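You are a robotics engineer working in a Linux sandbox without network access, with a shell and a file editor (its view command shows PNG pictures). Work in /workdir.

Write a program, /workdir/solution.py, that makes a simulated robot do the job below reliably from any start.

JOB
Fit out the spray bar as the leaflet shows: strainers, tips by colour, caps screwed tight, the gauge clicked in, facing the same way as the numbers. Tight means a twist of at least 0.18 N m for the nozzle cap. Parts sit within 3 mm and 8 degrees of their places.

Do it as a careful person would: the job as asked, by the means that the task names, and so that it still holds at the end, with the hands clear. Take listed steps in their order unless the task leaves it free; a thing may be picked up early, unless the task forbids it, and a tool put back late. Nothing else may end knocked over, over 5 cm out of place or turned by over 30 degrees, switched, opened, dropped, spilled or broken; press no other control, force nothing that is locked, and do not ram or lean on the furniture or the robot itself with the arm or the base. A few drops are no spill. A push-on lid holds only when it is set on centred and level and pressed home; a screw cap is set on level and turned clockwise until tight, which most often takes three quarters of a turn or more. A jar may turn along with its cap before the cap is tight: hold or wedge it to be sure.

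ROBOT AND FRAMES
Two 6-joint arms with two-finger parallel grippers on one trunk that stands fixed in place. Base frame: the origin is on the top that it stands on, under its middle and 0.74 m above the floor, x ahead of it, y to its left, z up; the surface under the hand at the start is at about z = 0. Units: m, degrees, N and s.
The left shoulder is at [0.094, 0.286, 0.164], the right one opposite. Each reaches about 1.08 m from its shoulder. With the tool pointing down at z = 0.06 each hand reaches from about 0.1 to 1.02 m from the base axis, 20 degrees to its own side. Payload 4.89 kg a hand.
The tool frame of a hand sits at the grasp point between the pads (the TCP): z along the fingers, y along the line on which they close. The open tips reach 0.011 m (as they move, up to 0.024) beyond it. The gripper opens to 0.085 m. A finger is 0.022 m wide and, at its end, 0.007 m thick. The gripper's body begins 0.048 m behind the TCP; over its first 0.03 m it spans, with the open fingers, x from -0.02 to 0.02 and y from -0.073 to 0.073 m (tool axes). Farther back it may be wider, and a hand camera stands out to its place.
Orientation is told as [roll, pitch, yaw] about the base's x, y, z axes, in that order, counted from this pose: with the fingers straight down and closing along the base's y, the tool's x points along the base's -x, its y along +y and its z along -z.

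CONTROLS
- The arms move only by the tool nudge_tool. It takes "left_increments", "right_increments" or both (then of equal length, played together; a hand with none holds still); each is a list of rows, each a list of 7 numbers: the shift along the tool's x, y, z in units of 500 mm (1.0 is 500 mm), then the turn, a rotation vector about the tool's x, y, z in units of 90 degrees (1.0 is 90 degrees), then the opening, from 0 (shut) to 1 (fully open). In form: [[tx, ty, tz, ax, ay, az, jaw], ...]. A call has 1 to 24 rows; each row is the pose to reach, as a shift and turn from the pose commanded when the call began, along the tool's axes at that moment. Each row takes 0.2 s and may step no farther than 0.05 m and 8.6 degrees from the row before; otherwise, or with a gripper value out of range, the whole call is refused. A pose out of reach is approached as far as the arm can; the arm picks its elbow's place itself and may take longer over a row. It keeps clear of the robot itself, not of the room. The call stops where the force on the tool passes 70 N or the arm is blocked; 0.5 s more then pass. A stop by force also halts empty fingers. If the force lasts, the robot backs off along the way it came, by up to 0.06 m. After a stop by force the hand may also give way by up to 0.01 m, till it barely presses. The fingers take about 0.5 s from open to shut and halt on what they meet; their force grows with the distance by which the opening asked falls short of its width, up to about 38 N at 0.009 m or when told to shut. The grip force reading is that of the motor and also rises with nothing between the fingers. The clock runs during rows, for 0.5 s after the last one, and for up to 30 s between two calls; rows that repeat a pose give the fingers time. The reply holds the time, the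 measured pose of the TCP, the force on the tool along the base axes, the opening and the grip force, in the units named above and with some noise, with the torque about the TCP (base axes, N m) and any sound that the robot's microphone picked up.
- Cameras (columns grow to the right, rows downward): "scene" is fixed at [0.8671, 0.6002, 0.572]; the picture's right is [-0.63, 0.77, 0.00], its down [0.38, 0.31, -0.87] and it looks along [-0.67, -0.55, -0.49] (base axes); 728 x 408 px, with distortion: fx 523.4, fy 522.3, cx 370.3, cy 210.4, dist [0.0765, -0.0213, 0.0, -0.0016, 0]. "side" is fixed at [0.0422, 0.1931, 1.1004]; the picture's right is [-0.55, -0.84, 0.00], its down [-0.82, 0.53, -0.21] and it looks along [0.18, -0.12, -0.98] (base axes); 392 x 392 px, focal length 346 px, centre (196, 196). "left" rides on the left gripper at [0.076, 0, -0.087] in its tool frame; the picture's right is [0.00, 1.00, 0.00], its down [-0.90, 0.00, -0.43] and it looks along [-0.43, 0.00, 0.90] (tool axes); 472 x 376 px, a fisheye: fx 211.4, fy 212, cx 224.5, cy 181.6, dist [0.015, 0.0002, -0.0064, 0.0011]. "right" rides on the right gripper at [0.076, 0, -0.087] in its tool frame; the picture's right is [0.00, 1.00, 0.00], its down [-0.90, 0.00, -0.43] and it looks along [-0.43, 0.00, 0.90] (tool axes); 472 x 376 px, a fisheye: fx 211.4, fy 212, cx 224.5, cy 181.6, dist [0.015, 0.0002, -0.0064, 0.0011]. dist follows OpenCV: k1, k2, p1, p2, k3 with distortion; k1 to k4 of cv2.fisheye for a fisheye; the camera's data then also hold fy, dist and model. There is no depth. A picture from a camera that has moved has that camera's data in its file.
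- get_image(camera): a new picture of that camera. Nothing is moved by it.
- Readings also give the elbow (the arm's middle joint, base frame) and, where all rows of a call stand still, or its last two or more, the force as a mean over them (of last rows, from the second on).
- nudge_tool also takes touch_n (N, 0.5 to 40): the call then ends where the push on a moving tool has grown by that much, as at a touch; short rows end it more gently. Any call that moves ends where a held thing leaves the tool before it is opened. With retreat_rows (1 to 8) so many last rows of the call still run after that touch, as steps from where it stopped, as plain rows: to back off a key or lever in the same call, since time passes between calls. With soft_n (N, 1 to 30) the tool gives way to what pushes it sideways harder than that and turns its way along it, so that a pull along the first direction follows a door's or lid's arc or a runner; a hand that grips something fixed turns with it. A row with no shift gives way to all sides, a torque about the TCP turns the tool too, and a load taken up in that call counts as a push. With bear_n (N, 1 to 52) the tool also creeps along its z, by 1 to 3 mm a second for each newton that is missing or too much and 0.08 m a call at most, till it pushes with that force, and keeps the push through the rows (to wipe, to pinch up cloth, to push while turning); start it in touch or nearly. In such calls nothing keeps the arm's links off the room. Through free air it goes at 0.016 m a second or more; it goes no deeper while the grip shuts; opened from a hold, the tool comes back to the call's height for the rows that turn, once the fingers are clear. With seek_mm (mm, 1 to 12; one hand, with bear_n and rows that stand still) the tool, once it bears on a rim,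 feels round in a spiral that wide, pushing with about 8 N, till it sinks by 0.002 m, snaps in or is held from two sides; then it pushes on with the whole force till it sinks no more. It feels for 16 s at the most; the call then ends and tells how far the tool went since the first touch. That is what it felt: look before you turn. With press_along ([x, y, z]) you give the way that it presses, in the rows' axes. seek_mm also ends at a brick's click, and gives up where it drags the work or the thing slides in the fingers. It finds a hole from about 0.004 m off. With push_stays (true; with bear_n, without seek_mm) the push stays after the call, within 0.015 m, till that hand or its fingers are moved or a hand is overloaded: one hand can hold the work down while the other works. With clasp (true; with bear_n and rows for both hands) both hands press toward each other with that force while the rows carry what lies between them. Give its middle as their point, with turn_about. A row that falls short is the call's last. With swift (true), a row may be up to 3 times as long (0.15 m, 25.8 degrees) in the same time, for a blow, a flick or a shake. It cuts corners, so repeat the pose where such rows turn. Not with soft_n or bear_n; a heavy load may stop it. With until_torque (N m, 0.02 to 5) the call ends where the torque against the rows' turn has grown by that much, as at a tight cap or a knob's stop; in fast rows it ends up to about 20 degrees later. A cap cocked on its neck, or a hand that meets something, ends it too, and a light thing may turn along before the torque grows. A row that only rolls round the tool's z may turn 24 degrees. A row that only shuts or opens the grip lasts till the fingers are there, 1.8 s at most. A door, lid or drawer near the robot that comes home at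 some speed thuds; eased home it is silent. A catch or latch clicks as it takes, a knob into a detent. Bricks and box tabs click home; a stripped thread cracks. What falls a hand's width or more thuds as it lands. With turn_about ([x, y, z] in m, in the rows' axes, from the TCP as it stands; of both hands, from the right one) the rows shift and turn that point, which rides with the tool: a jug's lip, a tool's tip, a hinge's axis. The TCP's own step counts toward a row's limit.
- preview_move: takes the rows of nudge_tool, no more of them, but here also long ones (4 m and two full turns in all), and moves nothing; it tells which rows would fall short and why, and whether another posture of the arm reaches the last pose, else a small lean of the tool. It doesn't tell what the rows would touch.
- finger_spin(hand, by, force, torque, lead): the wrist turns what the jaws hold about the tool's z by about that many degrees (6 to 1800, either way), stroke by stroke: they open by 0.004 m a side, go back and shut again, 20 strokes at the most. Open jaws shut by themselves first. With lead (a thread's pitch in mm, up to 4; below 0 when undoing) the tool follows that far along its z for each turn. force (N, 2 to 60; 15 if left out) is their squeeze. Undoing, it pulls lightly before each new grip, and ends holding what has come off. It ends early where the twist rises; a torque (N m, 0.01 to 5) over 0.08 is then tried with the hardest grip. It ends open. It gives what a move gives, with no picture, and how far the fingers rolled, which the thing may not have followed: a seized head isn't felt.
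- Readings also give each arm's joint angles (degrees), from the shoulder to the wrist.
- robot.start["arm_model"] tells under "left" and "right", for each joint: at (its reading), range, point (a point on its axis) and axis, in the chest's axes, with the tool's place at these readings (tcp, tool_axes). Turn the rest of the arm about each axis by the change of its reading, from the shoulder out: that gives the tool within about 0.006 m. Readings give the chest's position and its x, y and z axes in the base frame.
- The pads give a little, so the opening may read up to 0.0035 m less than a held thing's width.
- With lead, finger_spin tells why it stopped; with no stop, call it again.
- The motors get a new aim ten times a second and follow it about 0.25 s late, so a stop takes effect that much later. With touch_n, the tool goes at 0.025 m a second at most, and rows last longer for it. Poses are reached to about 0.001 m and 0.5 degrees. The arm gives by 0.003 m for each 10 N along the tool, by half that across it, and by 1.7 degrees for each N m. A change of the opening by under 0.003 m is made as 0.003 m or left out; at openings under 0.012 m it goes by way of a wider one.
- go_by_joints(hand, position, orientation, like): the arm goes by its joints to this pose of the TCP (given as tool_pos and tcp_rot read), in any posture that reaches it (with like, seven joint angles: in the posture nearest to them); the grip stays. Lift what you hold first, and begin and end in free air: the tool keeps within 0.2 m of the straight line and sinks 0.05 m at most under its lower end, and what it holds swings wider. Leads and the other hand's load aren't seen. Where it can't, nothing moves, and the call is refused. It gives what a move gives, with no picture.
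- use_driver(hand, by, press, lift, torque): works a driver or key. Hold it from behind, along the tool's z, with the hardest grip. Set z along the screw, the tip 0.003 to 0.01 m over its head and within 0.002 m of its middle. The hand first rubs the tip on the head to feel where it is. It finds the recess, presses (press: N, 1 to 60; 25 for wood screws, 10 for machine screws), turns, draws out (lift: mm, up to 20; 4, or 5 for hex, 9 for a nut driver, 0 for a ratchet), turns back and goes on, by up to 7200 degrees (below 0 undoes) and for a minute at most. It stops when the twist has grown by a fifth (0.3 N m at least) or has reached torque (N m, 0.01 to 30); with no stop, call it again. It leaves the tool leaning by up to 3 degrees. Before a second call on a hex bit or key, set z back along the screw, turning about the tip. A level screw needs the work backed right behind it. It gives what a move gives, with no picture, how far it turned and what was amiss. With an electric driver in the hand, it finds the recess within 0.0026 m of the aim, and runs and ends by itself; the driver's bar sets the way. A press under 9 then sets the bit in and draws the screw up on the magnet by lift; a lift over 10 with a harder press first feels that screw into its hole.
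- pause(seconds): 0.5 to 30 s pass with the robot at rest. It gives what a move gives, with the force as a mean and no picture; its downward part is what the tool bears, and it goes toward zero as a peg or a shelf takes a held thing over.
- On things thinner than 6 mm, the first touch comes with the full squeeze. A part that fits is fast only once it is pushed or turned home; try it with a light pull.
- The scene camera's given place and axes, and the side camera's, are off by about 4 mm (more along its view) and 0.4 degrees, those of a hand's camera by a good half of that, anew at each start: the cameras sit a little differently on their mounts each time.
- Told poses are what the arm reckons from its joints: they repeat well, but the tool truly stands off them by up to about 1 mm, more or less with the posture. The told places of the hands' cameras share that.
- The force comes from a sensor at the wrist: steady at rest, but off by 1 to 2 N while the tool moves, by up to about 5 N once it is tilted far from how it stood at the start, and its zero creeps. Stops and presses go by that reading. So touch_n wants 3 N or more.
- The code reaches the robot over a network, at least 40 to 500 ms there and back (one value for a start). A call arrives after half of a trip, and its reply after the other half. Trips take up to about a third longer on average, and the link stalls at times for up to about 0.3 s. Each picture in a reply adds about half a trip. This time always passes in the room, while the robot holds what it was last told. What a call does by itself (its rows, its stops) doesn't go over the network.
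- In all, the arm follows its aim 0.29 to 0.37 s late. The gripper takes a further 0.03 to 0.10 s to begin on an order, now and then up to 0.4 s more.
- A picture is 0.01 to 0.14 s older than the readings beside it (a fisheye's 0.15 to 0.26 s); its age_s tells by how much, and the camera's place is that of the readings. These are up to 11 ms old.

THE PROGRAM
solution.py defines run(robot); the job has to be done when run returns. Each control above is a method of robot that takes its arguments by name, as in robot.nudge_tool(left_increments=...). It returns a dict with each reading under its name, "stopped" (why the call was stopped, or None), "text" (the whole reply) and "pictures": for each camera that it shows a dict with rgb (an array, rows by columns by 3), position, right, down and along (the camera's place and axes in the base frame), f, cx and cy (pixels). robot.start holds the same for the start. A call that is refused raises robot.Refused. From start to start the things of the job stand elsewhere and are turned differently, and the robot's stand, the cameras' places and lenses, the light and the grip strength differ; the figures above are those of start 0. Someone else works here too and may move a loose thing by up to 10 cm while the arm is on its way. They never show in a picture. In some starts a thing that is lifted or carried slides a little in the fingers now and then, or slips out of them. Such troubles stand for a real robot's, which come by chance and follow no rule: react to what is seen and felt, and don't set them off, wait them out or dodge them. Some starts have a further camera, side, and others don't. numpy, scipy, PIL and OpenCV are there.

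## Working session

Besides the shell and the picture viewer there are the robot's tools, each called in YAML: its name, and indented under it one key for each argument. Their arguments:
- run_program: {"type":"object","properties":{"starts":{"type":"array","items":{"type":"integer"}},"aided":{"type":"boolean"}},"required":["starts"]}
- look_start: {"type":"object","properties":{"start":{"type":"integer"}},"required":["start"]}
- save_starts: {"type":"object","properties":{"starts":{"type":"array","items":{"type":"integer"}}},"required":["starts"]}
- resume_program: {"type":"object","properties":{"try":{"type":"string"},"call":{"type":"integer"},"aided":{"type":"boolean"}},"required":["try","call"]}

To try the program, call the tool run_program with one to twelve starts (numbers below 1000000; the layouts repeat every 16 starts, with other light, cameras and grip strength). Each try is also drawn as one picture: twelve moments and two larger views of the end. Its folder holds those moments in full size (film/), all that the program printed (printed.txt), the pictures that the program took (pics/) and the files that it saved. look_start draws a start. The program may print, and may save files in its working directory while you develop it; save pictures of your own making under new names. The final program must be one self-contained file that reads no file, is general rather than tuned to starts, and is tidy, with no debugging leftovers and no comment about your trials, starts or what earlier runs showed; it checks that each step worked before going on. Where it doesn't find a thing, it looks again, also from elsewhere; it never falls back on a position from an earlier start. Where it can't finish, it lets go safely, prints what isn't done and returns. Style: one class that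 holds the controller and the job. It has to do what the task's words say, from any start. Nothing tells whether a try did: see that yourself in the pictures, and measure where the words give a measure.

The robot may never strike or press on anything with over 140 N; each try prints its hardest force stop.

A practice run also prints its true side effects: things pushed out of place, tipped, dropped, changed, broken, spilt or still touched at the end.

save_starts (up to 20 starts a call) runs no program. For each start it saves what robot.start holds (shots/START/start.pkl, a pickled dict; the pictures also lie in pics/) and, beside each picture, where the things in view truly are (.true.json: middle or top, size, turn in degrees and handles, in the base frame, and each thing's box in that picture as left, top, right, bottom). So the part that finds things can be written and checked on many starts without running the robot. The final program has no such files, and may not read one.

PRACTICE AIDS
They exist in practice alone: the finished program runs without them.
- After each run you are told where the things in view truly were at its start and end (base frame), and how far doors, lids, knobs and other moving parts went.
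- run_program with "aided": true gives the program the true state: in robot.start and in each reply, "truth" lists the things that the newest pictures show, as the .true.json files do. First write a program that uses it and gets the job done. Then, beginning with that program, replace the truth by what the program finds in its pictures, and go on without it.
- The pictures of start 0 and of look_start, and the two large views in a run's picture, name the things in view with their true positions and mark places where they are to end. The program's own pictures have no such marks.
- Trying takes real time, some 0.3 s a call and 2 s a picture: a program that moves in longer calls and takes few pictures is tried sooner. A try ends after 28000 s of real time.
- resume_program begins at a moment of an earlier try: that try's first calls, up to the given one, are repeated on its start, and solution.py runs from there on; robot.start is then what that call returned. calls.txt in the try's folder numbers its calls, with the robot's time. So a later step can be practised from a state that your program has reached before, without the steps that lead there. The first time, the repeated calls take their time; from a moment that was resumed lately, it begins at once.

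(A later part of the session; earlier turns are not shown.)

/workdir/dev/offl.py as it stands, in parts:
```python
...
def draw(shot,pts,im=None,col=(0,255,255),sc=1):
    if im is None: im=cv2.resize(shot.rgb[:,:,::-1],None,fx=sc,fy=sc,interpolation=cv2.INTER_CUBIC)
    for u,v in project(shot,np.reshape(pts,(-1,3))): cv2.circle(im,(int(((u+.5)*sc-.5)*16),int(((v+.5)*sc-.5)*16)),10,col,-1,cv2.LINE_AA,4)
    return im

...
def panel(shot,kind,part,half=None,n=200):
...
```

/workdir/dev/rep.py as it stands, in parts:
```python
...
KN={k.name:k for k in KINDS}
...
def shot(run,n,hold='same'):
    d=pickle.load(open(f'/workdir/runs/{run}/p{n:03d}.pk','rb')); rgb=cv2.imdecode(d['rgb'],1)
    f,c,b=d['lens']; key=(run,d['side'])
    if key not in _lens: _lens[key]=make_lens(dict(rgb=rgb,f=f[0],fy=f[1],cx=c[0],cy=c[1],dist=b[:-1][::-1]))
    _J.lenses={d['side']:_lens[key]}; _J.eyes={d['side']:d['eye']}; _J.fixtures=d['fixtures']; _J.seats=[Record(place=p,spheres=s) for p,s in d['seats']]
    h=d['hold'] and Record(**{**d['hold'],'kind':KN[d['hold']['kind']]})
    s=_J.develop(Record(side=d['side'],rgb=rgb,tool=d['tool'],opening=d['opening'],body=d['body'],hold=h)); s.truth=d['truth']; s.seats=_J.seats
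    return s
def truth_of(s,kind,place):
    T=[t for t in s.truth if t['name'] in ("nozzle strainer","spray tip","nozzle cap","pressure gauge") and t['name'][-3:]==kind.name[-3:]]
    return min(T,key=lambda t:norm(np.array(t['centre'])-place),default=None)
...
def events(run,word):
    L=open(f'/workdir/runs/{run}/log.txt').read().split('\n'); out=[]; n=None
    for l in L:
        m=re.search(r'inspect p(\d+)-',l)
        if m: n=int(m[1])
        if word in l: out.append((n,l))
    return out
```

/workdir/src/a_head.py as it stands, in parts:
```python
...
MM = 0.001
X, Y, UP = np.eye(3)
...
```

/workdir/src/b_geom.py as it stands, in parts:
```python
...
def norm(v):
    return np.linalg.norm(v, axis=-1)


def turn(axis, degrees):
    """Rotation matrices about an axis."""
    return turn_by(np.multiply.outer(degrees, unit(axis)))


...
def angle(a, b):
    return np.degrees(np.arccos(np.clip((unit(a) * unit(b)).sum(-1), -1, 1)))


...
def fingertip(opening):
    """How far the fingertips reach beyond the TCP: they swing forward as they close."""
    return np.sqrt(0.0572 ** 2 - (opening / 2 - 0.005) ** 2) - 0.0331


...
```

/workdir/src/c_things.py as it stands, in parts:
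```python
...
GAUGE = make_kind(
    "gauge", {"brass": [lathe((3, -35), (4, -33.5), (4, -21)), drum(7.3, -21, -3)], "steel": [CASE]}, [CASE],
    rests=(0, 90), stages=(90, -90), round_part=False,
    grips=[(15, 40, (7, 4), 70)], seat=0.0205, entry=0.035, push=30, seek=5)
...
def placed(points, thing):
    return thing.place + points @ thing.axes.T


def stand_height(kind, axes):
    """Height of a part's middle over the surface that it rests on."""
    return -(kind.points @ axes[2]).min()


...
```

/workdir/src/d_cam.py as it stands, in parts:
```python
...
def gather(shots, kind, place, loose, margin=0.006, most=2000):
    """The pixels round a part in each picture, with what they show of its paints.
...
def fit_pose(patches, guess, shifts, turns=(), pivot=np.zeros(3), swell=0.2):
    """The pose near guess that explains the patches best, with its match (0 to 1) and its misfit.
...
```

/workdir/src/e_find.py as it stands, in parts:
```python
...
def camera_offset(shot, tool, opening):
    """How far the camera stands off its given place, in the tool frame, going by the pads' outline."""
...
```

```bash
cd /workdir && export OMP_NUM_THREADS=1 && cat > dev/t15.py <<'EOF'
exec(open('/workdir/dev/rep.py').read())
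def tpart(s,kind,p):
    t=truth_of(s,kind,p); tl=t['tilt'] if t['tilt']>3 else 0
    ax=turn(UP,t['yaw']-90)@turn(Y,tl)
    if kind is GAUGE and tl==0: ax=turn(UP,t['yaw']-90)
    return Record(kind=kind,place=np.array(t['centre'],float),axes=ax,tilt=tl)
def locs(run):
    for n,l in events(run,' locate '):
        m=re.search(r'locate (.*?) \((.*?)\).* m(\S+) TRUE-est \((.*?)\)',l)
        if m: yield n,KN[m[1]],np.array(m[2].split(),float)*MM,float(m[3]),np.array(m[4].split(),float)
if __name__=='__main__':
  P=[]
  for run in sys.argv[1:]:
    for n,kind,p,m,e in locs(run):
        if norm(e)<2.2 or m<0.7: continue
        ss=[shot(run,n),shot(run,n+1)]; T=tpart(ss[1],kind,p)
        print(run[9:],n,kind.name,ss[0].side,e,'base %.0f'%angle(ss[0].eye-p,ss[1].eye-p),'far %.0f'%(norm(ss[0].eye-p)*1e3)); P+=[panel(s,kind,T,n=200) for s in ss]
  while len(P)%4: P.append(P[0]*0)
  cv2.imwrite('v/a.png',np.vstack([np.hstack(P[k:k+4]) for k in range(0,len(P),4)]))
EOF
python3 dev/t15.py $(cd runs; ls -d 013_*); grep -h stock runs/013_*/log.txt runs/012_*/log.txt | grep " p4 " | cut -c20-72
```

```text
20 95 cap right [-0.   0.1 -2.7] base 26 far 180
22 117 cap right [ 5.5 -9.4 -6.3] base 26 far 180
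23 45 green tip right [-1.4  0.3 -6. ] base 23 far 184
23 47 green tip right [ 6.5 -3.  -8.3] base 25 far 186
23 51 green tip right [ 4.4 -0.3 -5.9] base 24 far 208
23 53 green tip right [-1.3 -0.7 -6. ] base 24 far 191
23 55 green tip right [ 0.   0.9 -6. ] base 26 far 188
23 93 cap right [ 0.8  0.2 -2.5] base 25 far 185
23 99 cap right [ 1.  -0.7 -4.4] base 25 far 189
23 105 cap right [ 1.3  1.1 -7.4] base 25 far 179
23 117 cap right [-2.3 -1.8 -2.8] base 25 far 183
23 129 cap right [-1.6 -2.8 -2.7] base 25 far 183
23 141 cap right [ 0.6  0.  -7.3] base 26 far 182
23 147 cap right [ 1.4 -3.1 -7.2] base 24 far 181
25 77 gauge right [-2.2  2.3  0.1] base 24 far 215
27 51 green tip left [-1.5 -1.1 -6.3] base 24 far 193
27 53 green tip left [ 0.2  2.3 -0.5] base 25 far 190
eyes ['(2.0 1.5 -4.3)', '(-0.6 2.1 -0.1)'] socket (29
eyes ['(-2.3 0.4 8.6)', '(-1.4 1.9 -2.2)'] socket (24
eyes ['(-2.6 2.5 1.8)', '(2.1 -1.1 -3.1)'] socket (30
eyes ['(-1.4 2.8 -1.0)', '(-1.5 1.8 -1.2)'] socket (2
eyes ['(-1.0 2.1 4.3)', '(-0.6 3.2 -1.0)'] socket (30
eyes ['(-1.4 1.5 -1.3)', '(5.6 4.3 -4.6)'] socket (29
eyes ['(0.4 -1.6 -4.0)', '(-5.0 -1.6 3.8)'] socket (2
eyes ['(-1.6 2.4 5.0)', '(2.0 1.8 -1.2)'] socket (299
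eyes ['(-1.6 -0.2 2.2)', '(1.1 -0.6 -1.5)'] socket (3
eyes ['(0.4 0.6 -6.5)', '(1.2 1.9 -1.9)'] socket (299
eyes ['(0.2 0.4 -3.9)', '(-2.4 -0.7 2.4)'] socket (29
eyes ['(-0.5 0.5 -0.3)', '(-1.1 1.3 2.8)'] socket (29
eyes ['(-1.4 1.4 2.1)', '(0.8 -0.8 -1.6)'] socket (29
eyes ['(-2.1 3.2 3.7)', '(1.9 -0.7 3.2)'] socket (299
eyes ['(-1.6 1.2 2.9)', '(-1.4 0.3 0.7)'] socket (299
eyes ['(-0.1 0.8 -3.3)', '(-0.4 -2.0 -0.8)'] socket (
eyes ['(-5.3 0.3 4.3)', '(-1.8 2.0 0.7)'] socket (298
eyes ['(3.3 1.9 -2.1)', '(-2.3 0.3 1.1)'] socket (247
eyes ['(-0.6 -0.2 2.5)', '(-1.2 0.5 1.9)'] socket (29
eyes ['(-1.9 2.9 1.2)', '(1.8 -2.3 1.9)'] socket (299
eyes ['(0.6 0.6 1.3)', '(-2.1 2.2 -0.7)'] socket (298
eyes ['(-1.5 1.1 2.6)', '(0.2 0.7 0.6)'] socket (298.
eyes ['(-1.6 -0.2 1.7)', '(0.9 0.5 5.8)'] socket (299
eyes ['(0.1 1.2 -2.1)', '(1.9 0.2 1.1)'] socket (247.
```

View /workdir/v/a.png

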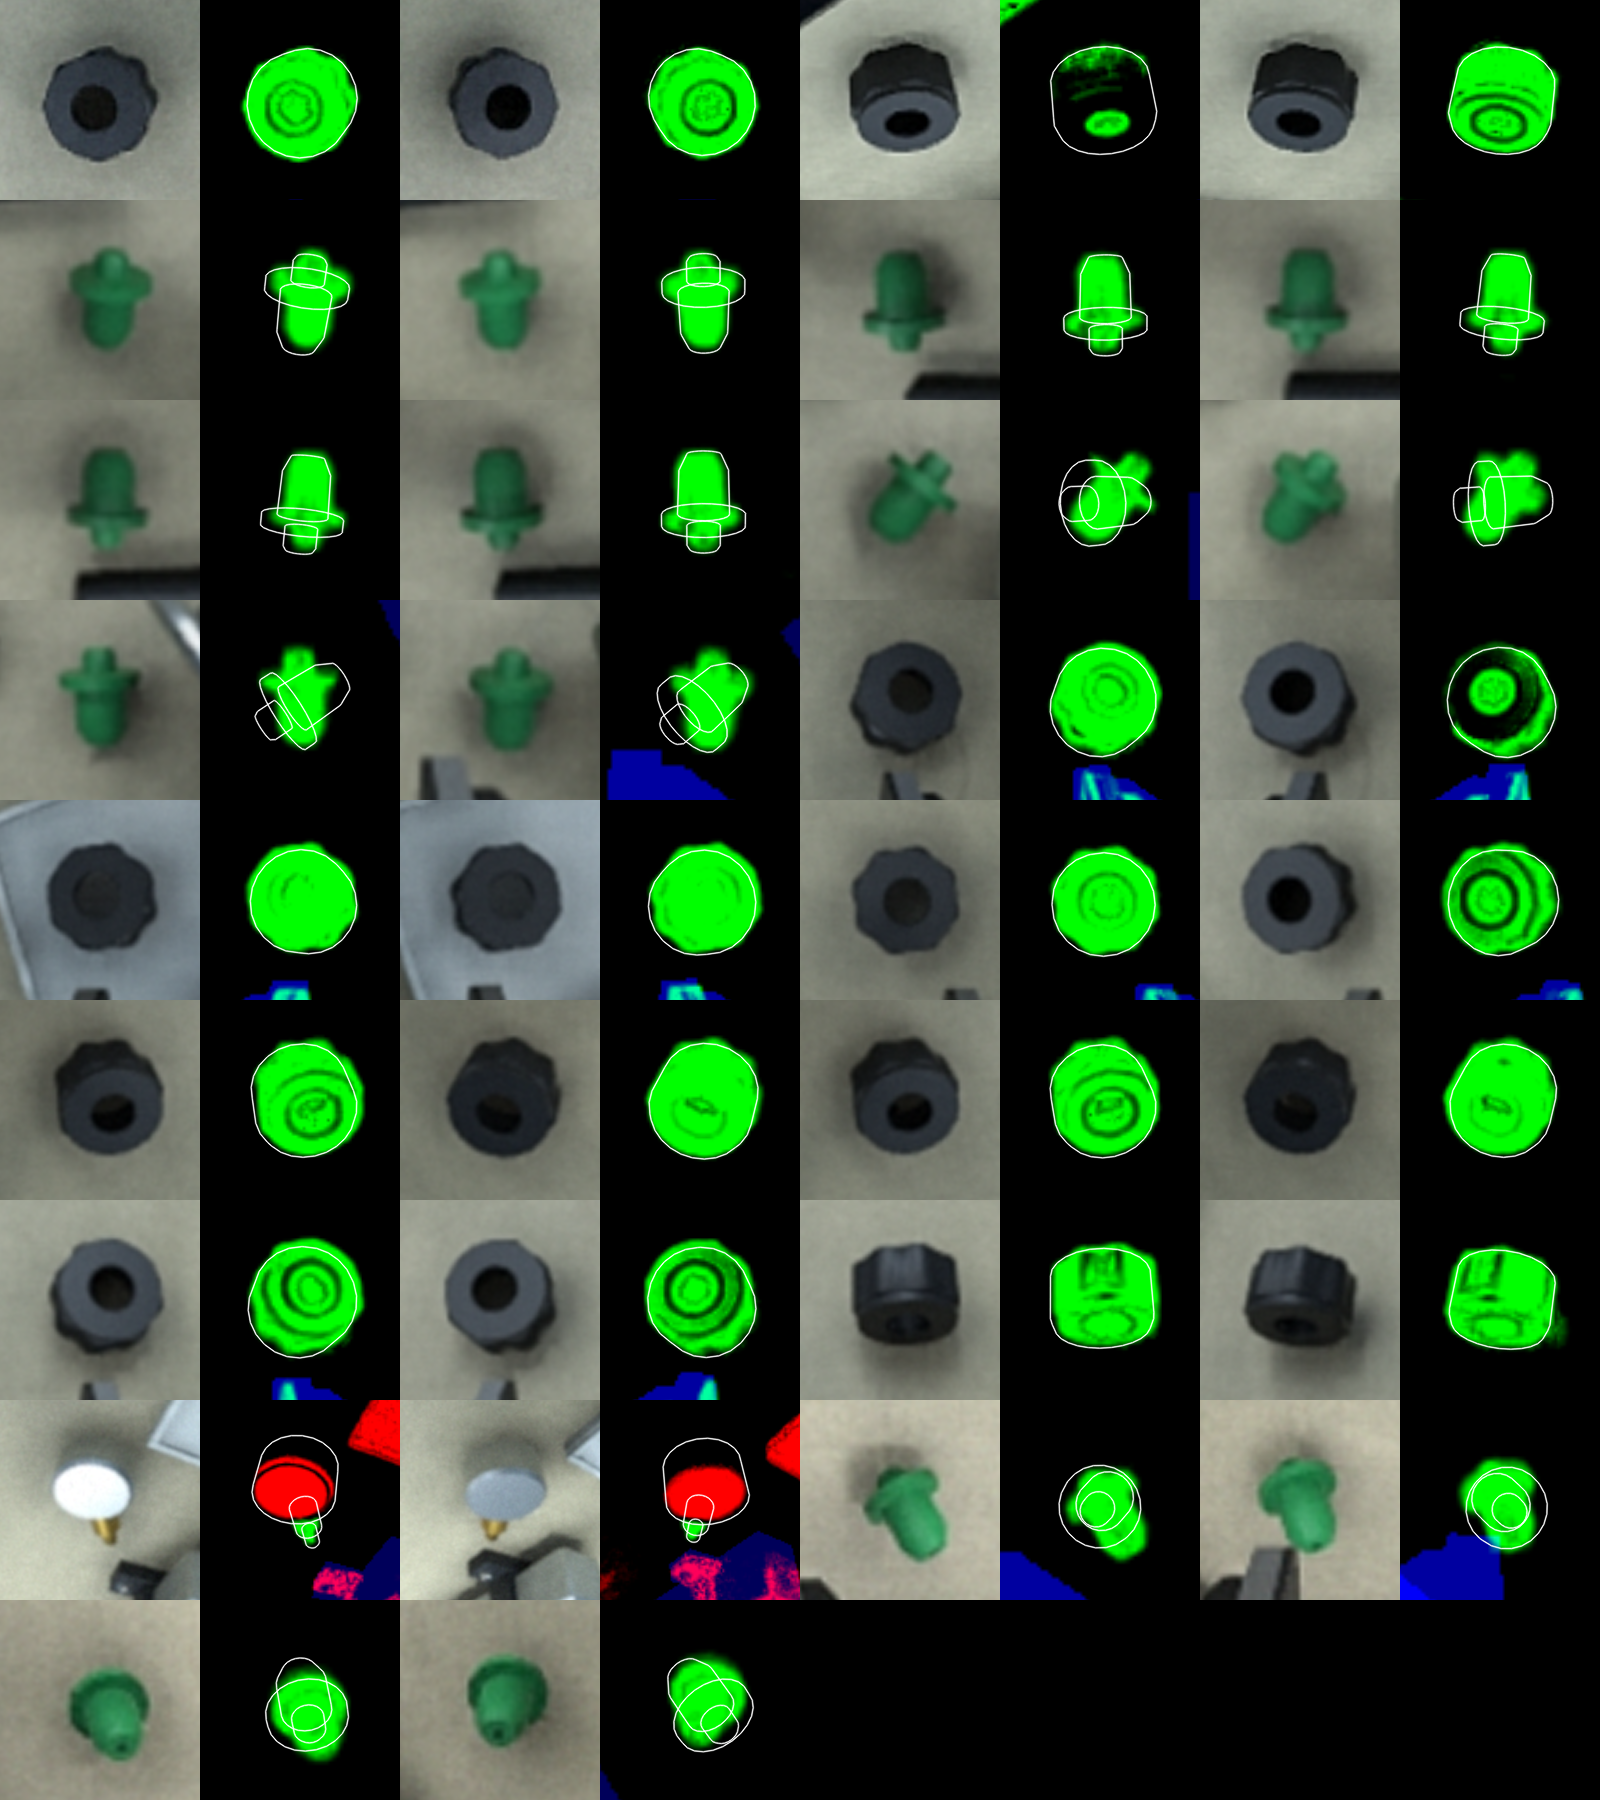

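```bash
cd /workdir && export OMP_NUM_THREADS=1 && cat > dev/t16.py <<'EOF'
exec(open('/workdir/dev/t15.py').read().split("if __name__")[0])
for run in sys.argv[1:]:
    E={}
    for n,kind,p,m,e in locs(run):
        if kind is GAUGE or m<0.85: continue
        s=shot(run,n+1); T=tpart(s,kind,p)
        if T.tilt or len(E.get(s.side,[]))>=5: continue
        ss=[shot(run,n),s]; T.place[2]=min([stand_height(kind,T.axes)+l for l in kind.levels],key=lambda z:abs(z-T.place[2]))
        f=fit_pose(gather(ss,kind,T.place,True,margin=0.006),T,np.eye(3)*0.01,swell=0.5)
        E.setdefault(s.side,[]).append((f.place-T.place)@s.axes*1e3)
    print(run[4:],' '.join('%s %s±%s'%(h,np.mean(v,0).round(1),np.std(v,0).round(1)) for h,v in E.items()))
EOF
cd runs; R=($(ls -d 013_*)); cd ..; (python3 dev/t16.py ${R[@]:0:6} > v/a.txt & python3 dev/t16.py ${R[@]:6} > v/b.txt; wait); cat v/a.txt v/b.txt
cat > dev/t17.py <<'EOF'
exec(open('/workdir/dev/rep.py').read())
P=[]
for run in sys.argv[1:]:
    for n in (1,2,3,4):
        s=shot(run,n); o,m=camera_offset(s,s.tool,s.opening); print(run[4:],s.side,(o*1e3).round(1),round(m,2),end=' | ')
        if n<3:
            tip,half=fingertip(s.opening)-0.0011,s.opening/2
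            pts=np.array([(x,y*sd,z) for sd in (1,-1) for x in (-0.0115,0.0105) for y in (half,half+0.007) for z in (tip,tip-0.03)])
            im=draw(s,placed(pts-o,s.tool),sc=3); P.append(im[520:900,250:1150])
    print()
cv2.imwrite('v/a.png',np.vstack([np.hstack(P[k:k+2]) for k in range(0,len(P),2)]))
EOF
python3 dev/t17.py 013_start23 013_start20
```

```text
start17 left [-0.3 -0.5  0. ]±[0.2 0.2 0.3] right [-0.4  0.6 -2.1]±[0.1 0.5 0.3]
start18 left [ 0.2 -0.1 -0.4]±[0.1 0.5 0.4]
start19 left [-0.4 -0.2 -0.1]±[0.3 0.6 0.6] right [-0.6  0.4 -1. ]±[0.1 0.6 0.4]
start20 left [-0.3 -0.2  0.3]±[0.4 0.2 0.6] right [-0.3  0.4 -2.2]±[0.2 0.3 0.7]
start22 left [-0.3  0.1  0.1]±[0.3 0.3 0.4] right [ 0.2 -0.  -1.7]±[0.3 0.2 0.2]
start23 left [-0.1  0.3 -0.3]±[0.5 0.3 0.7] right [ 0.3 -0.9 -4. ]±[0.2 0.4 1. ]
start25 left [ 0.1  0.1 -0.6]±[0.4 0.3 0.6] right [-0.3  0.1 -2.1]±[0.3 0.2 0. ]
start27 left [ 0.1 -0.1 -0.1]±[0.2 0.3 1. ] right [ 0.   0.2 -1.7]±[0.2 0.6 0.5]
start28 left [ 0.2  0.1 -0.2]±[0.2 0.4 0.4] right [ 0.4 -0.  -1.4]±[0.4 0.1 0.6]
start29 left [-0.4  0.2 -0.6]±[0.2 0.3 0.2] right [-0.4  0.1 -1.9]±[0.3 0.1 0.4]
start30 left [ 0.2 -0.2  0. ]±[0.2 0.2 0.4] right [-0.1  0.2 -0.8]±[0.1 0.3 0.9]
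start31 left [-0.  -0.3 -0.4]±[0.2 0.4 0.9] right [ 0.2  0.3 -1.3]±[0.2 0.2 0.3]
start23 right [ 7.9  5.7 -7.4] 0.37 | start23 right [ 3.3  3.  -1.9] 0.43 | start23 left [-1.4  1.5 -1.3] 0.42 | start23 left [-1.5  1.5 -1.3] 0.46 | 
start20 right [-1.5  1.8 -1.1] 0.47 | start20 right [-1.5  1.8 -1.2] 0.46 | start20 left [-1.4  2.8 -1. ] 0.46 | start20 left [-1.4  2.8 -1.1] 0.44 | 
```

View /workdir/v/a.png

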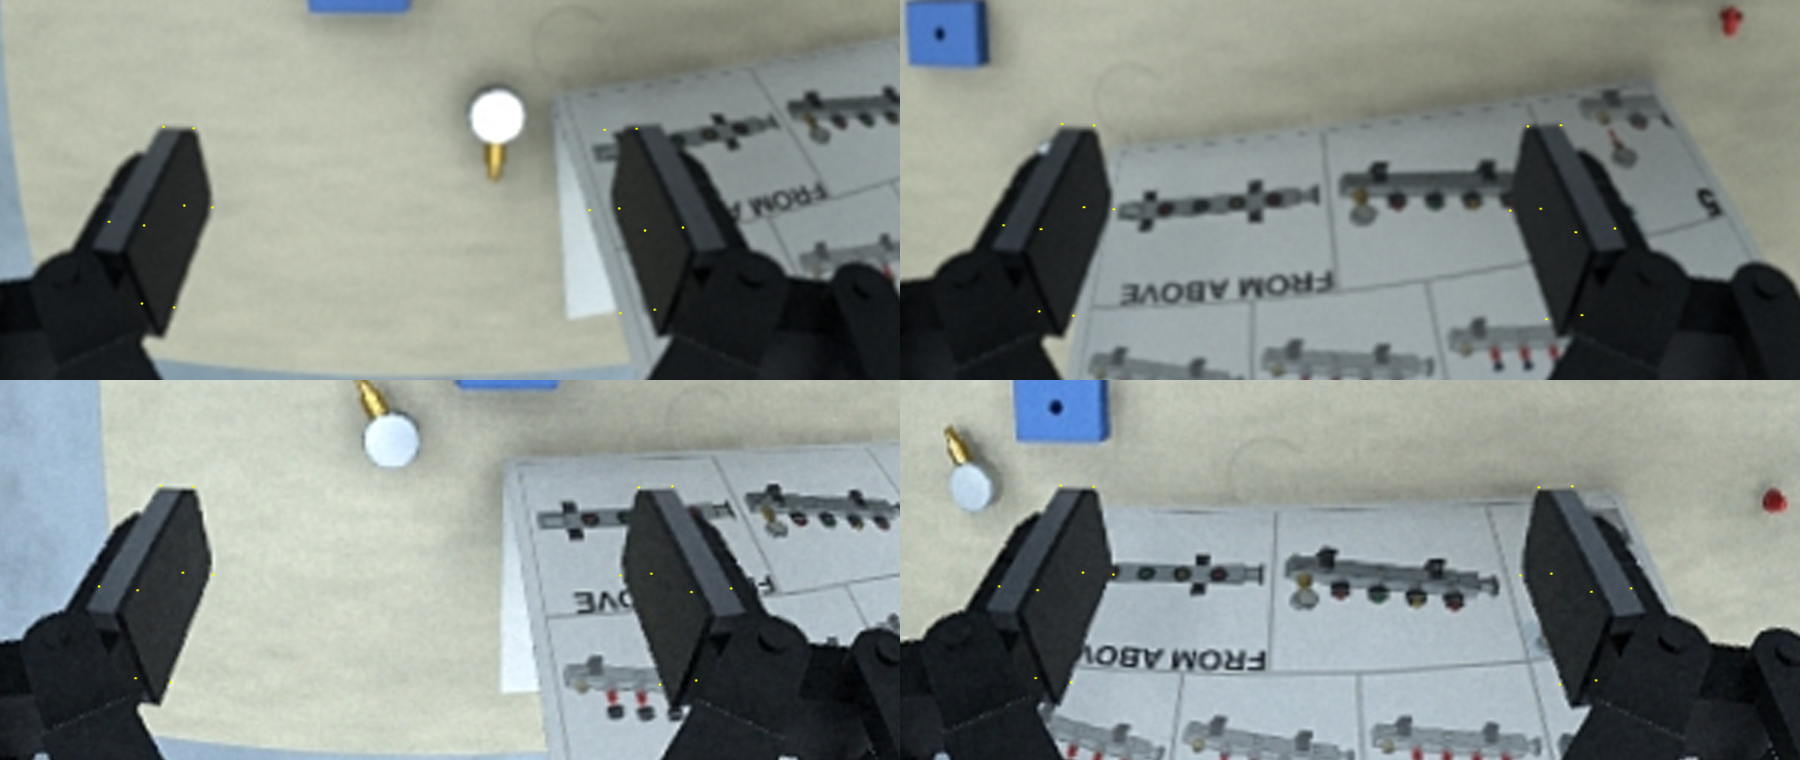

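```bash
cd /workdir && wc -l src/* dev/*.py && cat src/a_head.py src/b_geom.py src/c_things.py
```

```text
    40 src/a_head.py
   210 src/b_geom.py
   104 src/c_things.py
   209 src/d_cam.py
   193 src/e_find.py
   545 src/f_job.py
    47 dev/ba0.py
    40 dev/ba1.py
    34 dev/ba2.py
    29 dev/base.py
    28 dev/cam.py
    39 dev/dry.py
     3 dev/ed.py
    48 dev/exp1.py
    10 dev/exp2.py
    33 dev/exp3.py
    10 dev/exp4.py
    17 dev/exp_head.py
    27 dev/fcal.py
    33 dev/fit0.py
    13 dev/g.py
    45 dev/kin.py
     9 dev/lay.py
     4 dev/load.py
    89 dev/log.py
    16 dev/mont.py
    44 dev/offl.py
    77 dev/old_c_cam.py
    24 dev/rep.py
    37 dev/selfc.py
    23 dev/selfc2.py
    23 dev/t1.py
    12 dev/t10.py
    21 dev/t11.py
    11 dev/t12.py
    16 dev/t13.py
     9 dev/t14.py
    19 dev/t15.py
    11 dev/t16.py
    11 dev/t17.py
    12 dev/t2.py
    11 dev/t3.py
    15 dev/t4.py
    16 dev/t5.py
    10 dev/t6.py
    10 dev/t7.py
     8 dev/t8.py
    18 dev/t9.py
    12 dev/truth.py
  2325 total
"""Fit out the spray bar: strainers, tips by colour, caps screwed tight, then the gauge.

Everything is found with the two hand cameras. Lengths are in metres unless they are scaled by MM,
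and angles are in degrees. A pose is a place and a matrix whose columns are the axes.
"""
from functools import cache
from itertools import chain, product
from types import SimpleNamespace as Record

import cv2
import numpy as np
from scipy.ndimage import binary_opening, distance_transform_edt, map_coordinates, maximum_filter
from scipy.optimize import least_squares, minimize
from scipy.spatial import ConvexHull
from scipy.spatial.transform import Rotation

MM = 0.001
X, Y, UP = np.eye(3)
DOWN = np.diag([-1.0, 1.0, -1.0])
CIRCLE = np.array([[np.cos(a), np.sin(a), 0.0] for a in np.radians(np.arange(0, 360, 15))])

HANDS = ("left", "right")
OTHER = {"left": "right", "right": "left"}
FULL_OPENING = 0.085
CAMERA_EYE = np.array([0.076, 0.0, -0.088])  # in the tool frame, before calibration
CAMERA_AXES = np.array([[0, 1, 0], [-0.9022, 0, -0.4313], [-0.4313, 0, 0.9022]]).T

TABLE_LOW, TABLE_HIGH = np.array([-0.07, -0.62]), np.array([0.74, 0.59])
TIP_COLOURS = ("red", "yellow", "green", "red")  # as the leaflet gives them for necks 1 to 4
NECK_PLACES = (0.257, 0.192, 0.127, 0.062)       # along the bar, from the gauge's socket
NECK_TOP = 0.0745
CAP_TORQUE = 0.3                                 # N m
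SURE = 0.7                                       # the match from which a part counts as seen

PLAY = 0.007        # between each pad and a part, as the fingers come and go
APPROACH = 0.045    # length of the straight way to and from a part
# From where the table is surveyed: x, y on the hand's own side, and the tool's pitch.
VIEWPOINTS = ((0.46, 0.38, 20), (0.42, 0.13, 20)), ((0.55, 0.42, 0), (0.52, 0.06, 0), (0.36, 0.2, 25))
JOINT_WEIGHTS = (1, 1, 1, 0.5, 0.5, 0.2)  # of each joint's turn in the length of a way
STEEPEST = 62       # the most that the tool leans from the vertical


# ---------------------------------------------------------------- geometry

def unit(v):
    v = np.asarray(v, float)
    return v / (np.linalg.norm(v, axis=-1, keepdims=True) + 1e-12)


def norm(v):
    return np.linalg.norm(v, axis=-1)


def turn(axis, degrees):
    """Rotation matrices about an axis."""
    return turn_by(np.multiply.outer(degrees, unit(axis)))


def turn_by(vector):
    """Rotation matrices for rotation vectors."""
    return Rotation.from_rotvec(vector, degrees=True).as_matrix()


def rotation_vector(matrix):
    return Rotation.from_matrix(matrix).as_rotvec(degrees=True)


def angle(a, b):
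    return np.degrees(np.arccos(np.clip((unit(a) * unit(b)).sum(-1), -1, 1)))


def direction(tilt, heading):
    """Unit vector that leans from the vertical by tilt, toward heading."""
    t, h = np.radians(tilt), np.radians(heading)
    return np.array([np.sin(t) * np.cos(h), np.sin(t) * np.sin(h), np.cos(t)])


def frame(z, y=None):
    """Right-handed axes (as columns) with this z, and y as near as possible to the given one."""
    z = unit(z)
    if y is None:
        y = Y if abs(z[1]) < 0.9 else X
    x = unit(np.cross(y, z))
    return np.array([x, np.cross(z, x), z]).T


def swing(a, b):
    """The least rotation that takes direction a to direction b."""
    axis = np.cross(a, b)
    return turn(axis if norm(axis) > 1e-9 else frame(a)[:, 0], angle(a, b))


def box(low, high):
    return np.array(list(product(*zip(low, high))), float)


def beads(a, b, count, radius):
    """Spheres (x, y, z, r) in a row from a to b; a and b may be arrays of points."""
    a, b = np.asarray(a, float)[..., None, :], np.asarray(b, float)[..., None, :]
    centres = a + (b - a) * np.linspace(0, 1, count)[:, None]
    return np.concatenate([centres, np.full(centres.shape[:-1] + (1,), radius)], -1)


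def gaps(spheres, others):
    """Distance from each of spheres (..., n, 4) to the nearest of others (..., m, 4)."""
    a, b = spheres[..., :3], others[..., :3]
    squares = (a * a).sum(-1)[..., None] + (b * b).sum(-1)[..., None, :] - 2 * a @ np.swapaxes(b, -1, -2)
    return (np.sqrt(np.maximum(squares, 0)) - others[..., None, :, 3]).min(-1) - spheres[..., 3]


def carried(spheres, places, axes):
    """Spheres (..., n, 4) given in frames that have these places (..., 3) and axes (..., 3, 3)."""
    centres = places[..., None, :] + spheres[..., :3] @ np.swapaxes(axes, -1, -2)
    return np.concatenate([centres, np.broadcast_to(spheres[..., 3:], centres.shape[:-1] + (1,))], -1)


def solid(corners):
    """The bounding planes (normal, offset) of the convex body with these corners."""
    return np.unique(ConvexHull(corners).equations.round(6), axis=0)


def depth_outside(planes, points):
    return (points @ planes[:, :3].T + planes[:, 3]).max(-1)


# ---------------------------------------------------------------- arm and gripper

def read_arm(model, chest):
    """Link lengths of a six-joint arm whose second, third and fourth axes are parallel."""
    point, axis = np.array(model["point"]) + chest, np.array(model["axis"])
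    side = np.sign(axis[0, 2])
    across = axis[1] * side
    wrist = point[5] + axis[5] * ((point[6] - point[5]) @ axis[5])
    limits = np.array(model["range"])[[0, 1, 3, 4, 5, 6]] + [4, -4]
    limits[2] = 20, 157   # elbow: neither stretched nor folded up
    limits[4] = 20, 160   # wrist: clear of its singular postures
    return Record(base=point[0], side=side, limits=limits,
                  shoulder=(point[1] - point[0]) @ across, offset=(wrist - point[0]) @ across,
                  upper=norm(np.cross(point[3] - point[1], across)),
                  fore=norm(np.cross(point[4] - point[3], across)),
                  link=norm(wrist - point[5]), tool=norm(model["tcp"] + chest - wrist))


def inverse(arm, places, axes):
    """Joint angles (n, 6) for tool poses; NaN where out of reach."""
    mirror = np.array([1, arm.side, 1])
    axes = np.reshape(axes, (-1, 3, 3))
    x, z = axes[..., 0] * mirror, axes[..., 2] * mirror
    wrist = (np.reshape(places, (-1, 3)) - arm.base) * mirror - arm.tool * z
    with np.errstate(invalid="ignore", divide="ignore"):
        q1 = np.arctan2(wrist[:, 1], wrist[:, 0]) - np.arcsin(arm.offset / norm(wrist[:, :2]))
        ahead = np.stack([np.cos(q1), np.sin(q1), 0 * q1], 1)
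        across = np.cross(UP, ahead)
        link = unit(np.cross(z, across))
        hub = wrist - arm.link * link
        out, high = (hub * ahead).sum(1), hub[:, 2]
        q3 = np.arccos((out ** 2 + high ** 2 - arm.upper ** 2 - arm.fore ** 2) / (2 * arm.upper * arm.fore))
        q2 = np.arctan2(out, high) - np.arctan2(arm.fore * np.sin(q3), arm.upper + arm.fore * np.cos(q3))
        q4 = q2 + q3 + np.arctan2(link[:, 2], (link * ahead).sum(1))
        q5 = np.arccos((z * across).sum(1))
        q6 = np.arctan2(-(x * np.cross(z, link)).sum(1), -(x * link).sum(1))
    return np.degrees(np.stack([q1, q2, q3, q4, q5, q6], 1))


def joint_room(arm, joints):
    """Degrees to the nearest limit of any joint; negative past it and out of reach."""
    return np.nan_to_num(np.minimum(joints - arm.limits[:, 0], arm.limits[:, 1] - joints).min(-1), nan=-180)


def forward(arm, joints):
    """Tool places, tool axes and the corners of the arm's skeleton for joint angles (n, 6)."""
    q1, q2, q3, q4, q5, q6 = np.radians(joints).T[..., None]
    mirror = np.array([1, arm.side, 1])
    ahead = np.concatenate([np.cos(q1), np.sin(q1), 0 * q1], 1)
    across = np.cross(UP, ahead)
    elbow = arm.upper * (ahead * np.sin(q2) + UP * np.cos(q2))
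    hub = elbow + arm.fore * (ahead * np.sin(q2 + q3) + UP * np.cos(q2 + q3))
    link = ahead * np.cos(q2 + q3 - q4) - UP * np.sin(q2 + q3 - q4)
    z = across * np.cos(q5) + np.cross(across, link) * np.sin(q5)
    x = -link * np.cos(q6) - np.cross(z, link) * np.sin(q6)
    bend = hub + arm.offset * across
    wrist = bend + arm.link * link
    corners = [0 * hub, arm.shoulder * across, elbow + arm.shoulder * across, elbow, hub, bend, wrist]
    skeleton = np.stack(corners, 1) * mirror + arm.base
    x, z = x * mirror, z * mirror
    return skeleton[:, -1] + arm.tool * z, np.stack([x, np.cross(z, x), z], -1), skeleton


def fingertip(opening):
    """How far the fingertips reach beyond the TCP: they swing forward as they close."""
    return np.sqrt(0.0572 ** 2 - (opening / 2 - 0.005) ** 2) - 0.0331


def gripper_pieces(opening):
    """Corners of convex shapes that hide what the gripper hides, in the tool frame."""
    tip, half = fingertip(opening), opening / 2
    pad = box((-0.0115, half - 0.0003, tip - 0.04), (0.0115, half + 0.008, tip))
    back = np.vstack([box((-0.012, half + 0.004, tip - 0.007), (0.012, half + 0.011, tip - 0.006)),
                      box((-0.014, half + 0.004, tip - 0.04), (0.014, half + 0.026, tip - 0.035))])
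    links = np.vstack([box((-0.015, half - 0.002, tip - 0.045), (0.015, half + 0.04, tip - 0.04)),
                       box((-0.022, 0.004, -0.07), (0.022, 0.08, -0.05))])
    body = box((-0.023, -0.1, -0.14), (0.023, 0.1, -0.046))
    return [body] + [piece * [1, side, 1] for piece in (pad, back, links) for side in (1, -1)]


def hand_spheres(opening):
    """Spheres that cover the gripper, its camera and the wrist, in the tool frame; fingers first."""
    tip, half = fingertip(opening) / MM, opening / 2 / MM
    finger = [(x, half + 3.5, tip - 2.7, 3.5) for x in (-8.3, 0, 8.3)]
    finger += [(x, half + 7, tip - back, 7) for x in (-4.5, 4.5) for back in (11, 22)]
    finger += [(0, half + 7, tip - 33, 11), (0, half + 13, tip - 48, 16),
               (0, 37 + 0.55 * half, tip - 74, 19), (0, 56, tip - 102, 20)]
    body = [(0, 0, -72, 26), (81, 0, -103, 27), (-43, 0, -98, 23), (-43, 0, -125, 23)]
    body += [(0, 0, -back, 41) for back in (100, 130, 165, 200, 250)]
    return np.array(finger + [(x, -y, z, r) for x, y, z, r in finger] + body) * MM


def arm_spheres(arm, joints, shape):
    """Spheres of (hand and wrist, forearm and elbow, column and upper arm); shape is the hand's."""
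    places, axes, skeleton = forward(arm, joints)
    base, shoulder, upper, elbow, hub, bend, wrist = np.swapaxes(skeleton, 0, 1)
    groups = ([carried(shape, places, axes), beads(hub, bend, 4, 0.042), beads(bend, wrist, 3, 0.042)],
              [beads(elbow, hub, 10, 0.04), beads(upper, elbow, 4, 0.058)],
              [beads(base - 0.15 * UP, base - 0.13 * UP, 2, 0.073), beads(base - 0.1 * UP, base + 0.02 * UP, 5, 0.06),
               beads(base, shoulder * 1.2 - base * 0.2, 6, 0.06), beads(shoulder, upper, 12, 0.05)])
    return [np.concatenate(group, 1) for group in groups]


def pace(arm, corners):
    """Postures along straight lines in joint space, one row of a move apart, resting at each corner."""
    path = []
    for a, b in zip(corners, corners[1:]):
        shares = np.linspace(0, 1, 40)
        places, axes, _ = forward(arm, a + np.outer(shares, b - a))
        turns = norm(rotation_vector(np.swapaxes(axes[:-1], 1, 2) @ axes[1:]))
        rows = np.cumsum([0, *np.maximum(norm(np.diff(places, axis=0)) / 0.038, turns / 7)])
        if rows[-1] > 0:
            path.extend(a + np.outer(np.interp(np.linspace(0, rows[-1], int(rows[-1]) + 2), rows, shares), b - a))
    return np.array(path or corners)


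def way_out(axes):
    """The steepest direction in which a part passes freely between the pads."""
    return unit(UP - axes[..., 2:, 1] * axes[..., 1])


@cache
def working_shape(width):
    """The hand's spheres as it comes over a part of this width, and those of its fingertips once they hold it."""
    return np.vstack([hand_spheres(width + 2 * PLAY), hand_spheres(width)[[0, 2, 11, 13]]])


# ---------------------------------------------------------------- the things of the job

def lathe(*rings):
    """Corners of a convex turned shape, from its (radius, height) pairs in millimetres."""
    return np.vstack([CIRCLE * radius + UP * height for radius, height in rings]) * MM


def drum(radius, low, high):
    return lathe((radius, low), (radius, high))


def make_kind(name, paints, plain=(), rests=(0,), levels=(0,), round_part=True, push=8, seek=3, **more):
    """A kind of part, about its middle, with z pointing up as it sits on the bar.

    paints: the convex pieces that show in each colour layer; plain: its other pieces;
    rests: the tilts at which it stays put; levels: heights (mm) of what it may stand on.
    """
    pieces = [piece for group in paints.values() for piece in group] + list(plain)
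    points = np.vstack(pieces)
    spheres = np.array([(*piece.mean(0), norm(piece - piece.mean(0)).max()) for piece in pieces])
    paint = next(iter(paints))
    return Record(name=name, paints=paints, paint=paint, plain=plain, points=points, spheres=spheres,
                  middle=np.vstack(paints[paint]).mean(0), radius=norm(np.vstack(paints[paint])[:, :2]).max(),
                  reach=norm(points).max(), solids=[solid(piece) for piece in pieces], rests=rests,
                  levels=np.array(levels) * MM, round=round_part, push=push, seek=seek, **more)


def make_tip(colour):
    nose, flange = lathe((6.5, -3), (6.1, 8), (4.2, 12)), drum(10.5, -6, -3)
    return make_kind(
        colour + " tip", {colour: [lathe((3.6, -12), (4.2, -11), (4.2, -6)), flange, nose]},
        rests=(0, 41, 108), stages=(41, 0, 108), levels=(0, 6),
        grips=[(4, 13, (4, 2), 40), (-4.5, 21, (3,), -1)], seat=0.0093, entry=0.0153, home=0.012,
        mounted=make_kind("mounted tip", {colour: [flange, nose]}))


# stages: the tilts at which it is best set down for a new grip.
# grips: height and width (mm) of a place to hold it, depths (mm) of that place behind the fingertips,
#     and the most that the tool may then lean to the part as it is mounted.
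# seat: height of its middle over the neck when mounted; entry: the same where it first can touch;
#     home: the height from which it finds its way alone. mounted: what then shows of it.
STRAINER = make_kind(
    "strainer", {"blue": [drum(10.5, 8.8, 12), drum(6.7, -1, 9)]}, [drum(6.7, -12, -1)],
    rests=(0, 80, 180), stages=(0, 80), levels=(0, 5),
    grips=[(10.4, 21, (5, 3.5), 50), (-5, 13.4, (4,), -1)], seat=-0.0087, entry=0.012, home=0.002,
    mounted=make_kind("mounted strainer", {"blue": [drum(10.5, 8.8, 12)]}))
TIPS = {colour: make_tip(colour) for colour in TIP_COLOURS}
NUT = lathe((16.4, -9.5), (16.4, 6), (15, 9.5))
CAP = make_kind(
    "cap", {"dark": [NUT]}, rests=(0, 90), stages=(0, 90), levels=(0, 8),
    grips=[(0, 33, (4, 1.5), 50)], seat=0.0045, entry=0.031, home=0.0075,
    mounted=make_kind("mounted cap", {"dark": [NUT]}))
CASE = drum(20, -11, 11)[:, [2, 0, 1]] + UP * 0.015
GAUGE = make_kind(
    "gauge", {"brass": [lathe((3, -35), (4, -33.5), (4, -21)), drum(7.3, -21, -3)], "steel": [CASE]}, [CASE],
    rests=(0, 90), stages=(90, -90), round_part=False,
    grips=[(15, 40, (7, 4), 70)], seat=0.0205, entry=0.035, push=30, seek=5)
KINDS = STRAINER, *TIPS.values(), CAP, GAUGE
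SOCKET = make_kind("socket", {"brass": [drum(10.5, -14, 0)]}, [drum(10.5, -34, -14)])  # with its mirror image in the bar

# In the bar's frame, whose y runs from the socket to the inlet and whose x points away from the numbers.
BAR_BOXES = [box((-18, -22, 0), (18, 330, 58)) * MM] + [
    box((-wide, middle - 13, 0), (wide, middle + 13, high)) * MM
    for middle in (32, 224) for wide, high in ((44, 14), (26, 36))]
# In the leaflet's frame, whose x points from its lower edge to its back.
LEAFLET = np.array([(x, y, z) for y in (-0.21, 0.21) for x, z in ((0, 0), (0.193, 0.265), (0.193, 0))])
# The robot's own camera post.
POST = np.vstack([[(-0.06, 0, 0.03, 0.05)], beads((-0.04, 0, 0.11), (-0.15, 0, 0.11), 4, 0.04),
                  beads((-0.045, 0, 0.15), (-0.19, 0, 0.8), 24, 0.022)])


def placed(points, thing):
    return thing.place + points @ thing.axes.T


def stand_height(kind, axes):
    """Height of a part's middle over the surface that it rests on."""
    return -(kind.points @ axes[2]).min()


def rest_axes(kind, tilt, heading):
    """Axes of a part at rest; a lying gauge has its dial, which is its x, down."""
    return turn(UP, heading) @ turn(Y, tilt)


def list_holds(kind):
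    """The ways to hold a part: its poses in the tool frame, each with a cost."""
    holds = []
    twists = [(0, 0)] if kind.round else list(product(range(-45, 46, 15), (0, 180)))
    for height, width, depths, steepest in kind.grips:
        tip = fingertip(width * MM)
        pad = np.array(list(product(range(-12, 13, 2), [width / 2 + 0.5], tip / MM + np.arange(1, -30, -2)))) * MM
        pads = np.vstack([pad, pad * [1, -1, 1]])
        for (twist, flip), lean, depth, aside in product(twists, range(-170, 181, 10), depths, (0, -4, 4, -7, 7)):
            axes = (turn(X, twist) @ turn(Y, lean) @ DOWN @ turn(UP, flip)).T
            place = np.array([aside * MM, 0, tip - depth * MM]) - axes[:, 2] * height * MM
            if min(depth_outside(piece, (pads - place) @ axes).min() for piece in kind.solids) > 0.0003:
                cost = (aside / 7) ** 2 + 0.8 * depths.index(depth) + 0.5 * (twist / 45) ** 2
                cost += kind is GAUGE and axes[0, 2] > 0.1  # the case would hide the stem from the camera
                holds.append(Record(kind=kind, place=place, axes=axes, width=width * MM, height=height * MM, cost=cost,
                                    mounts=abs(lean) <= steepest, lean=lean))
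    return holds
```

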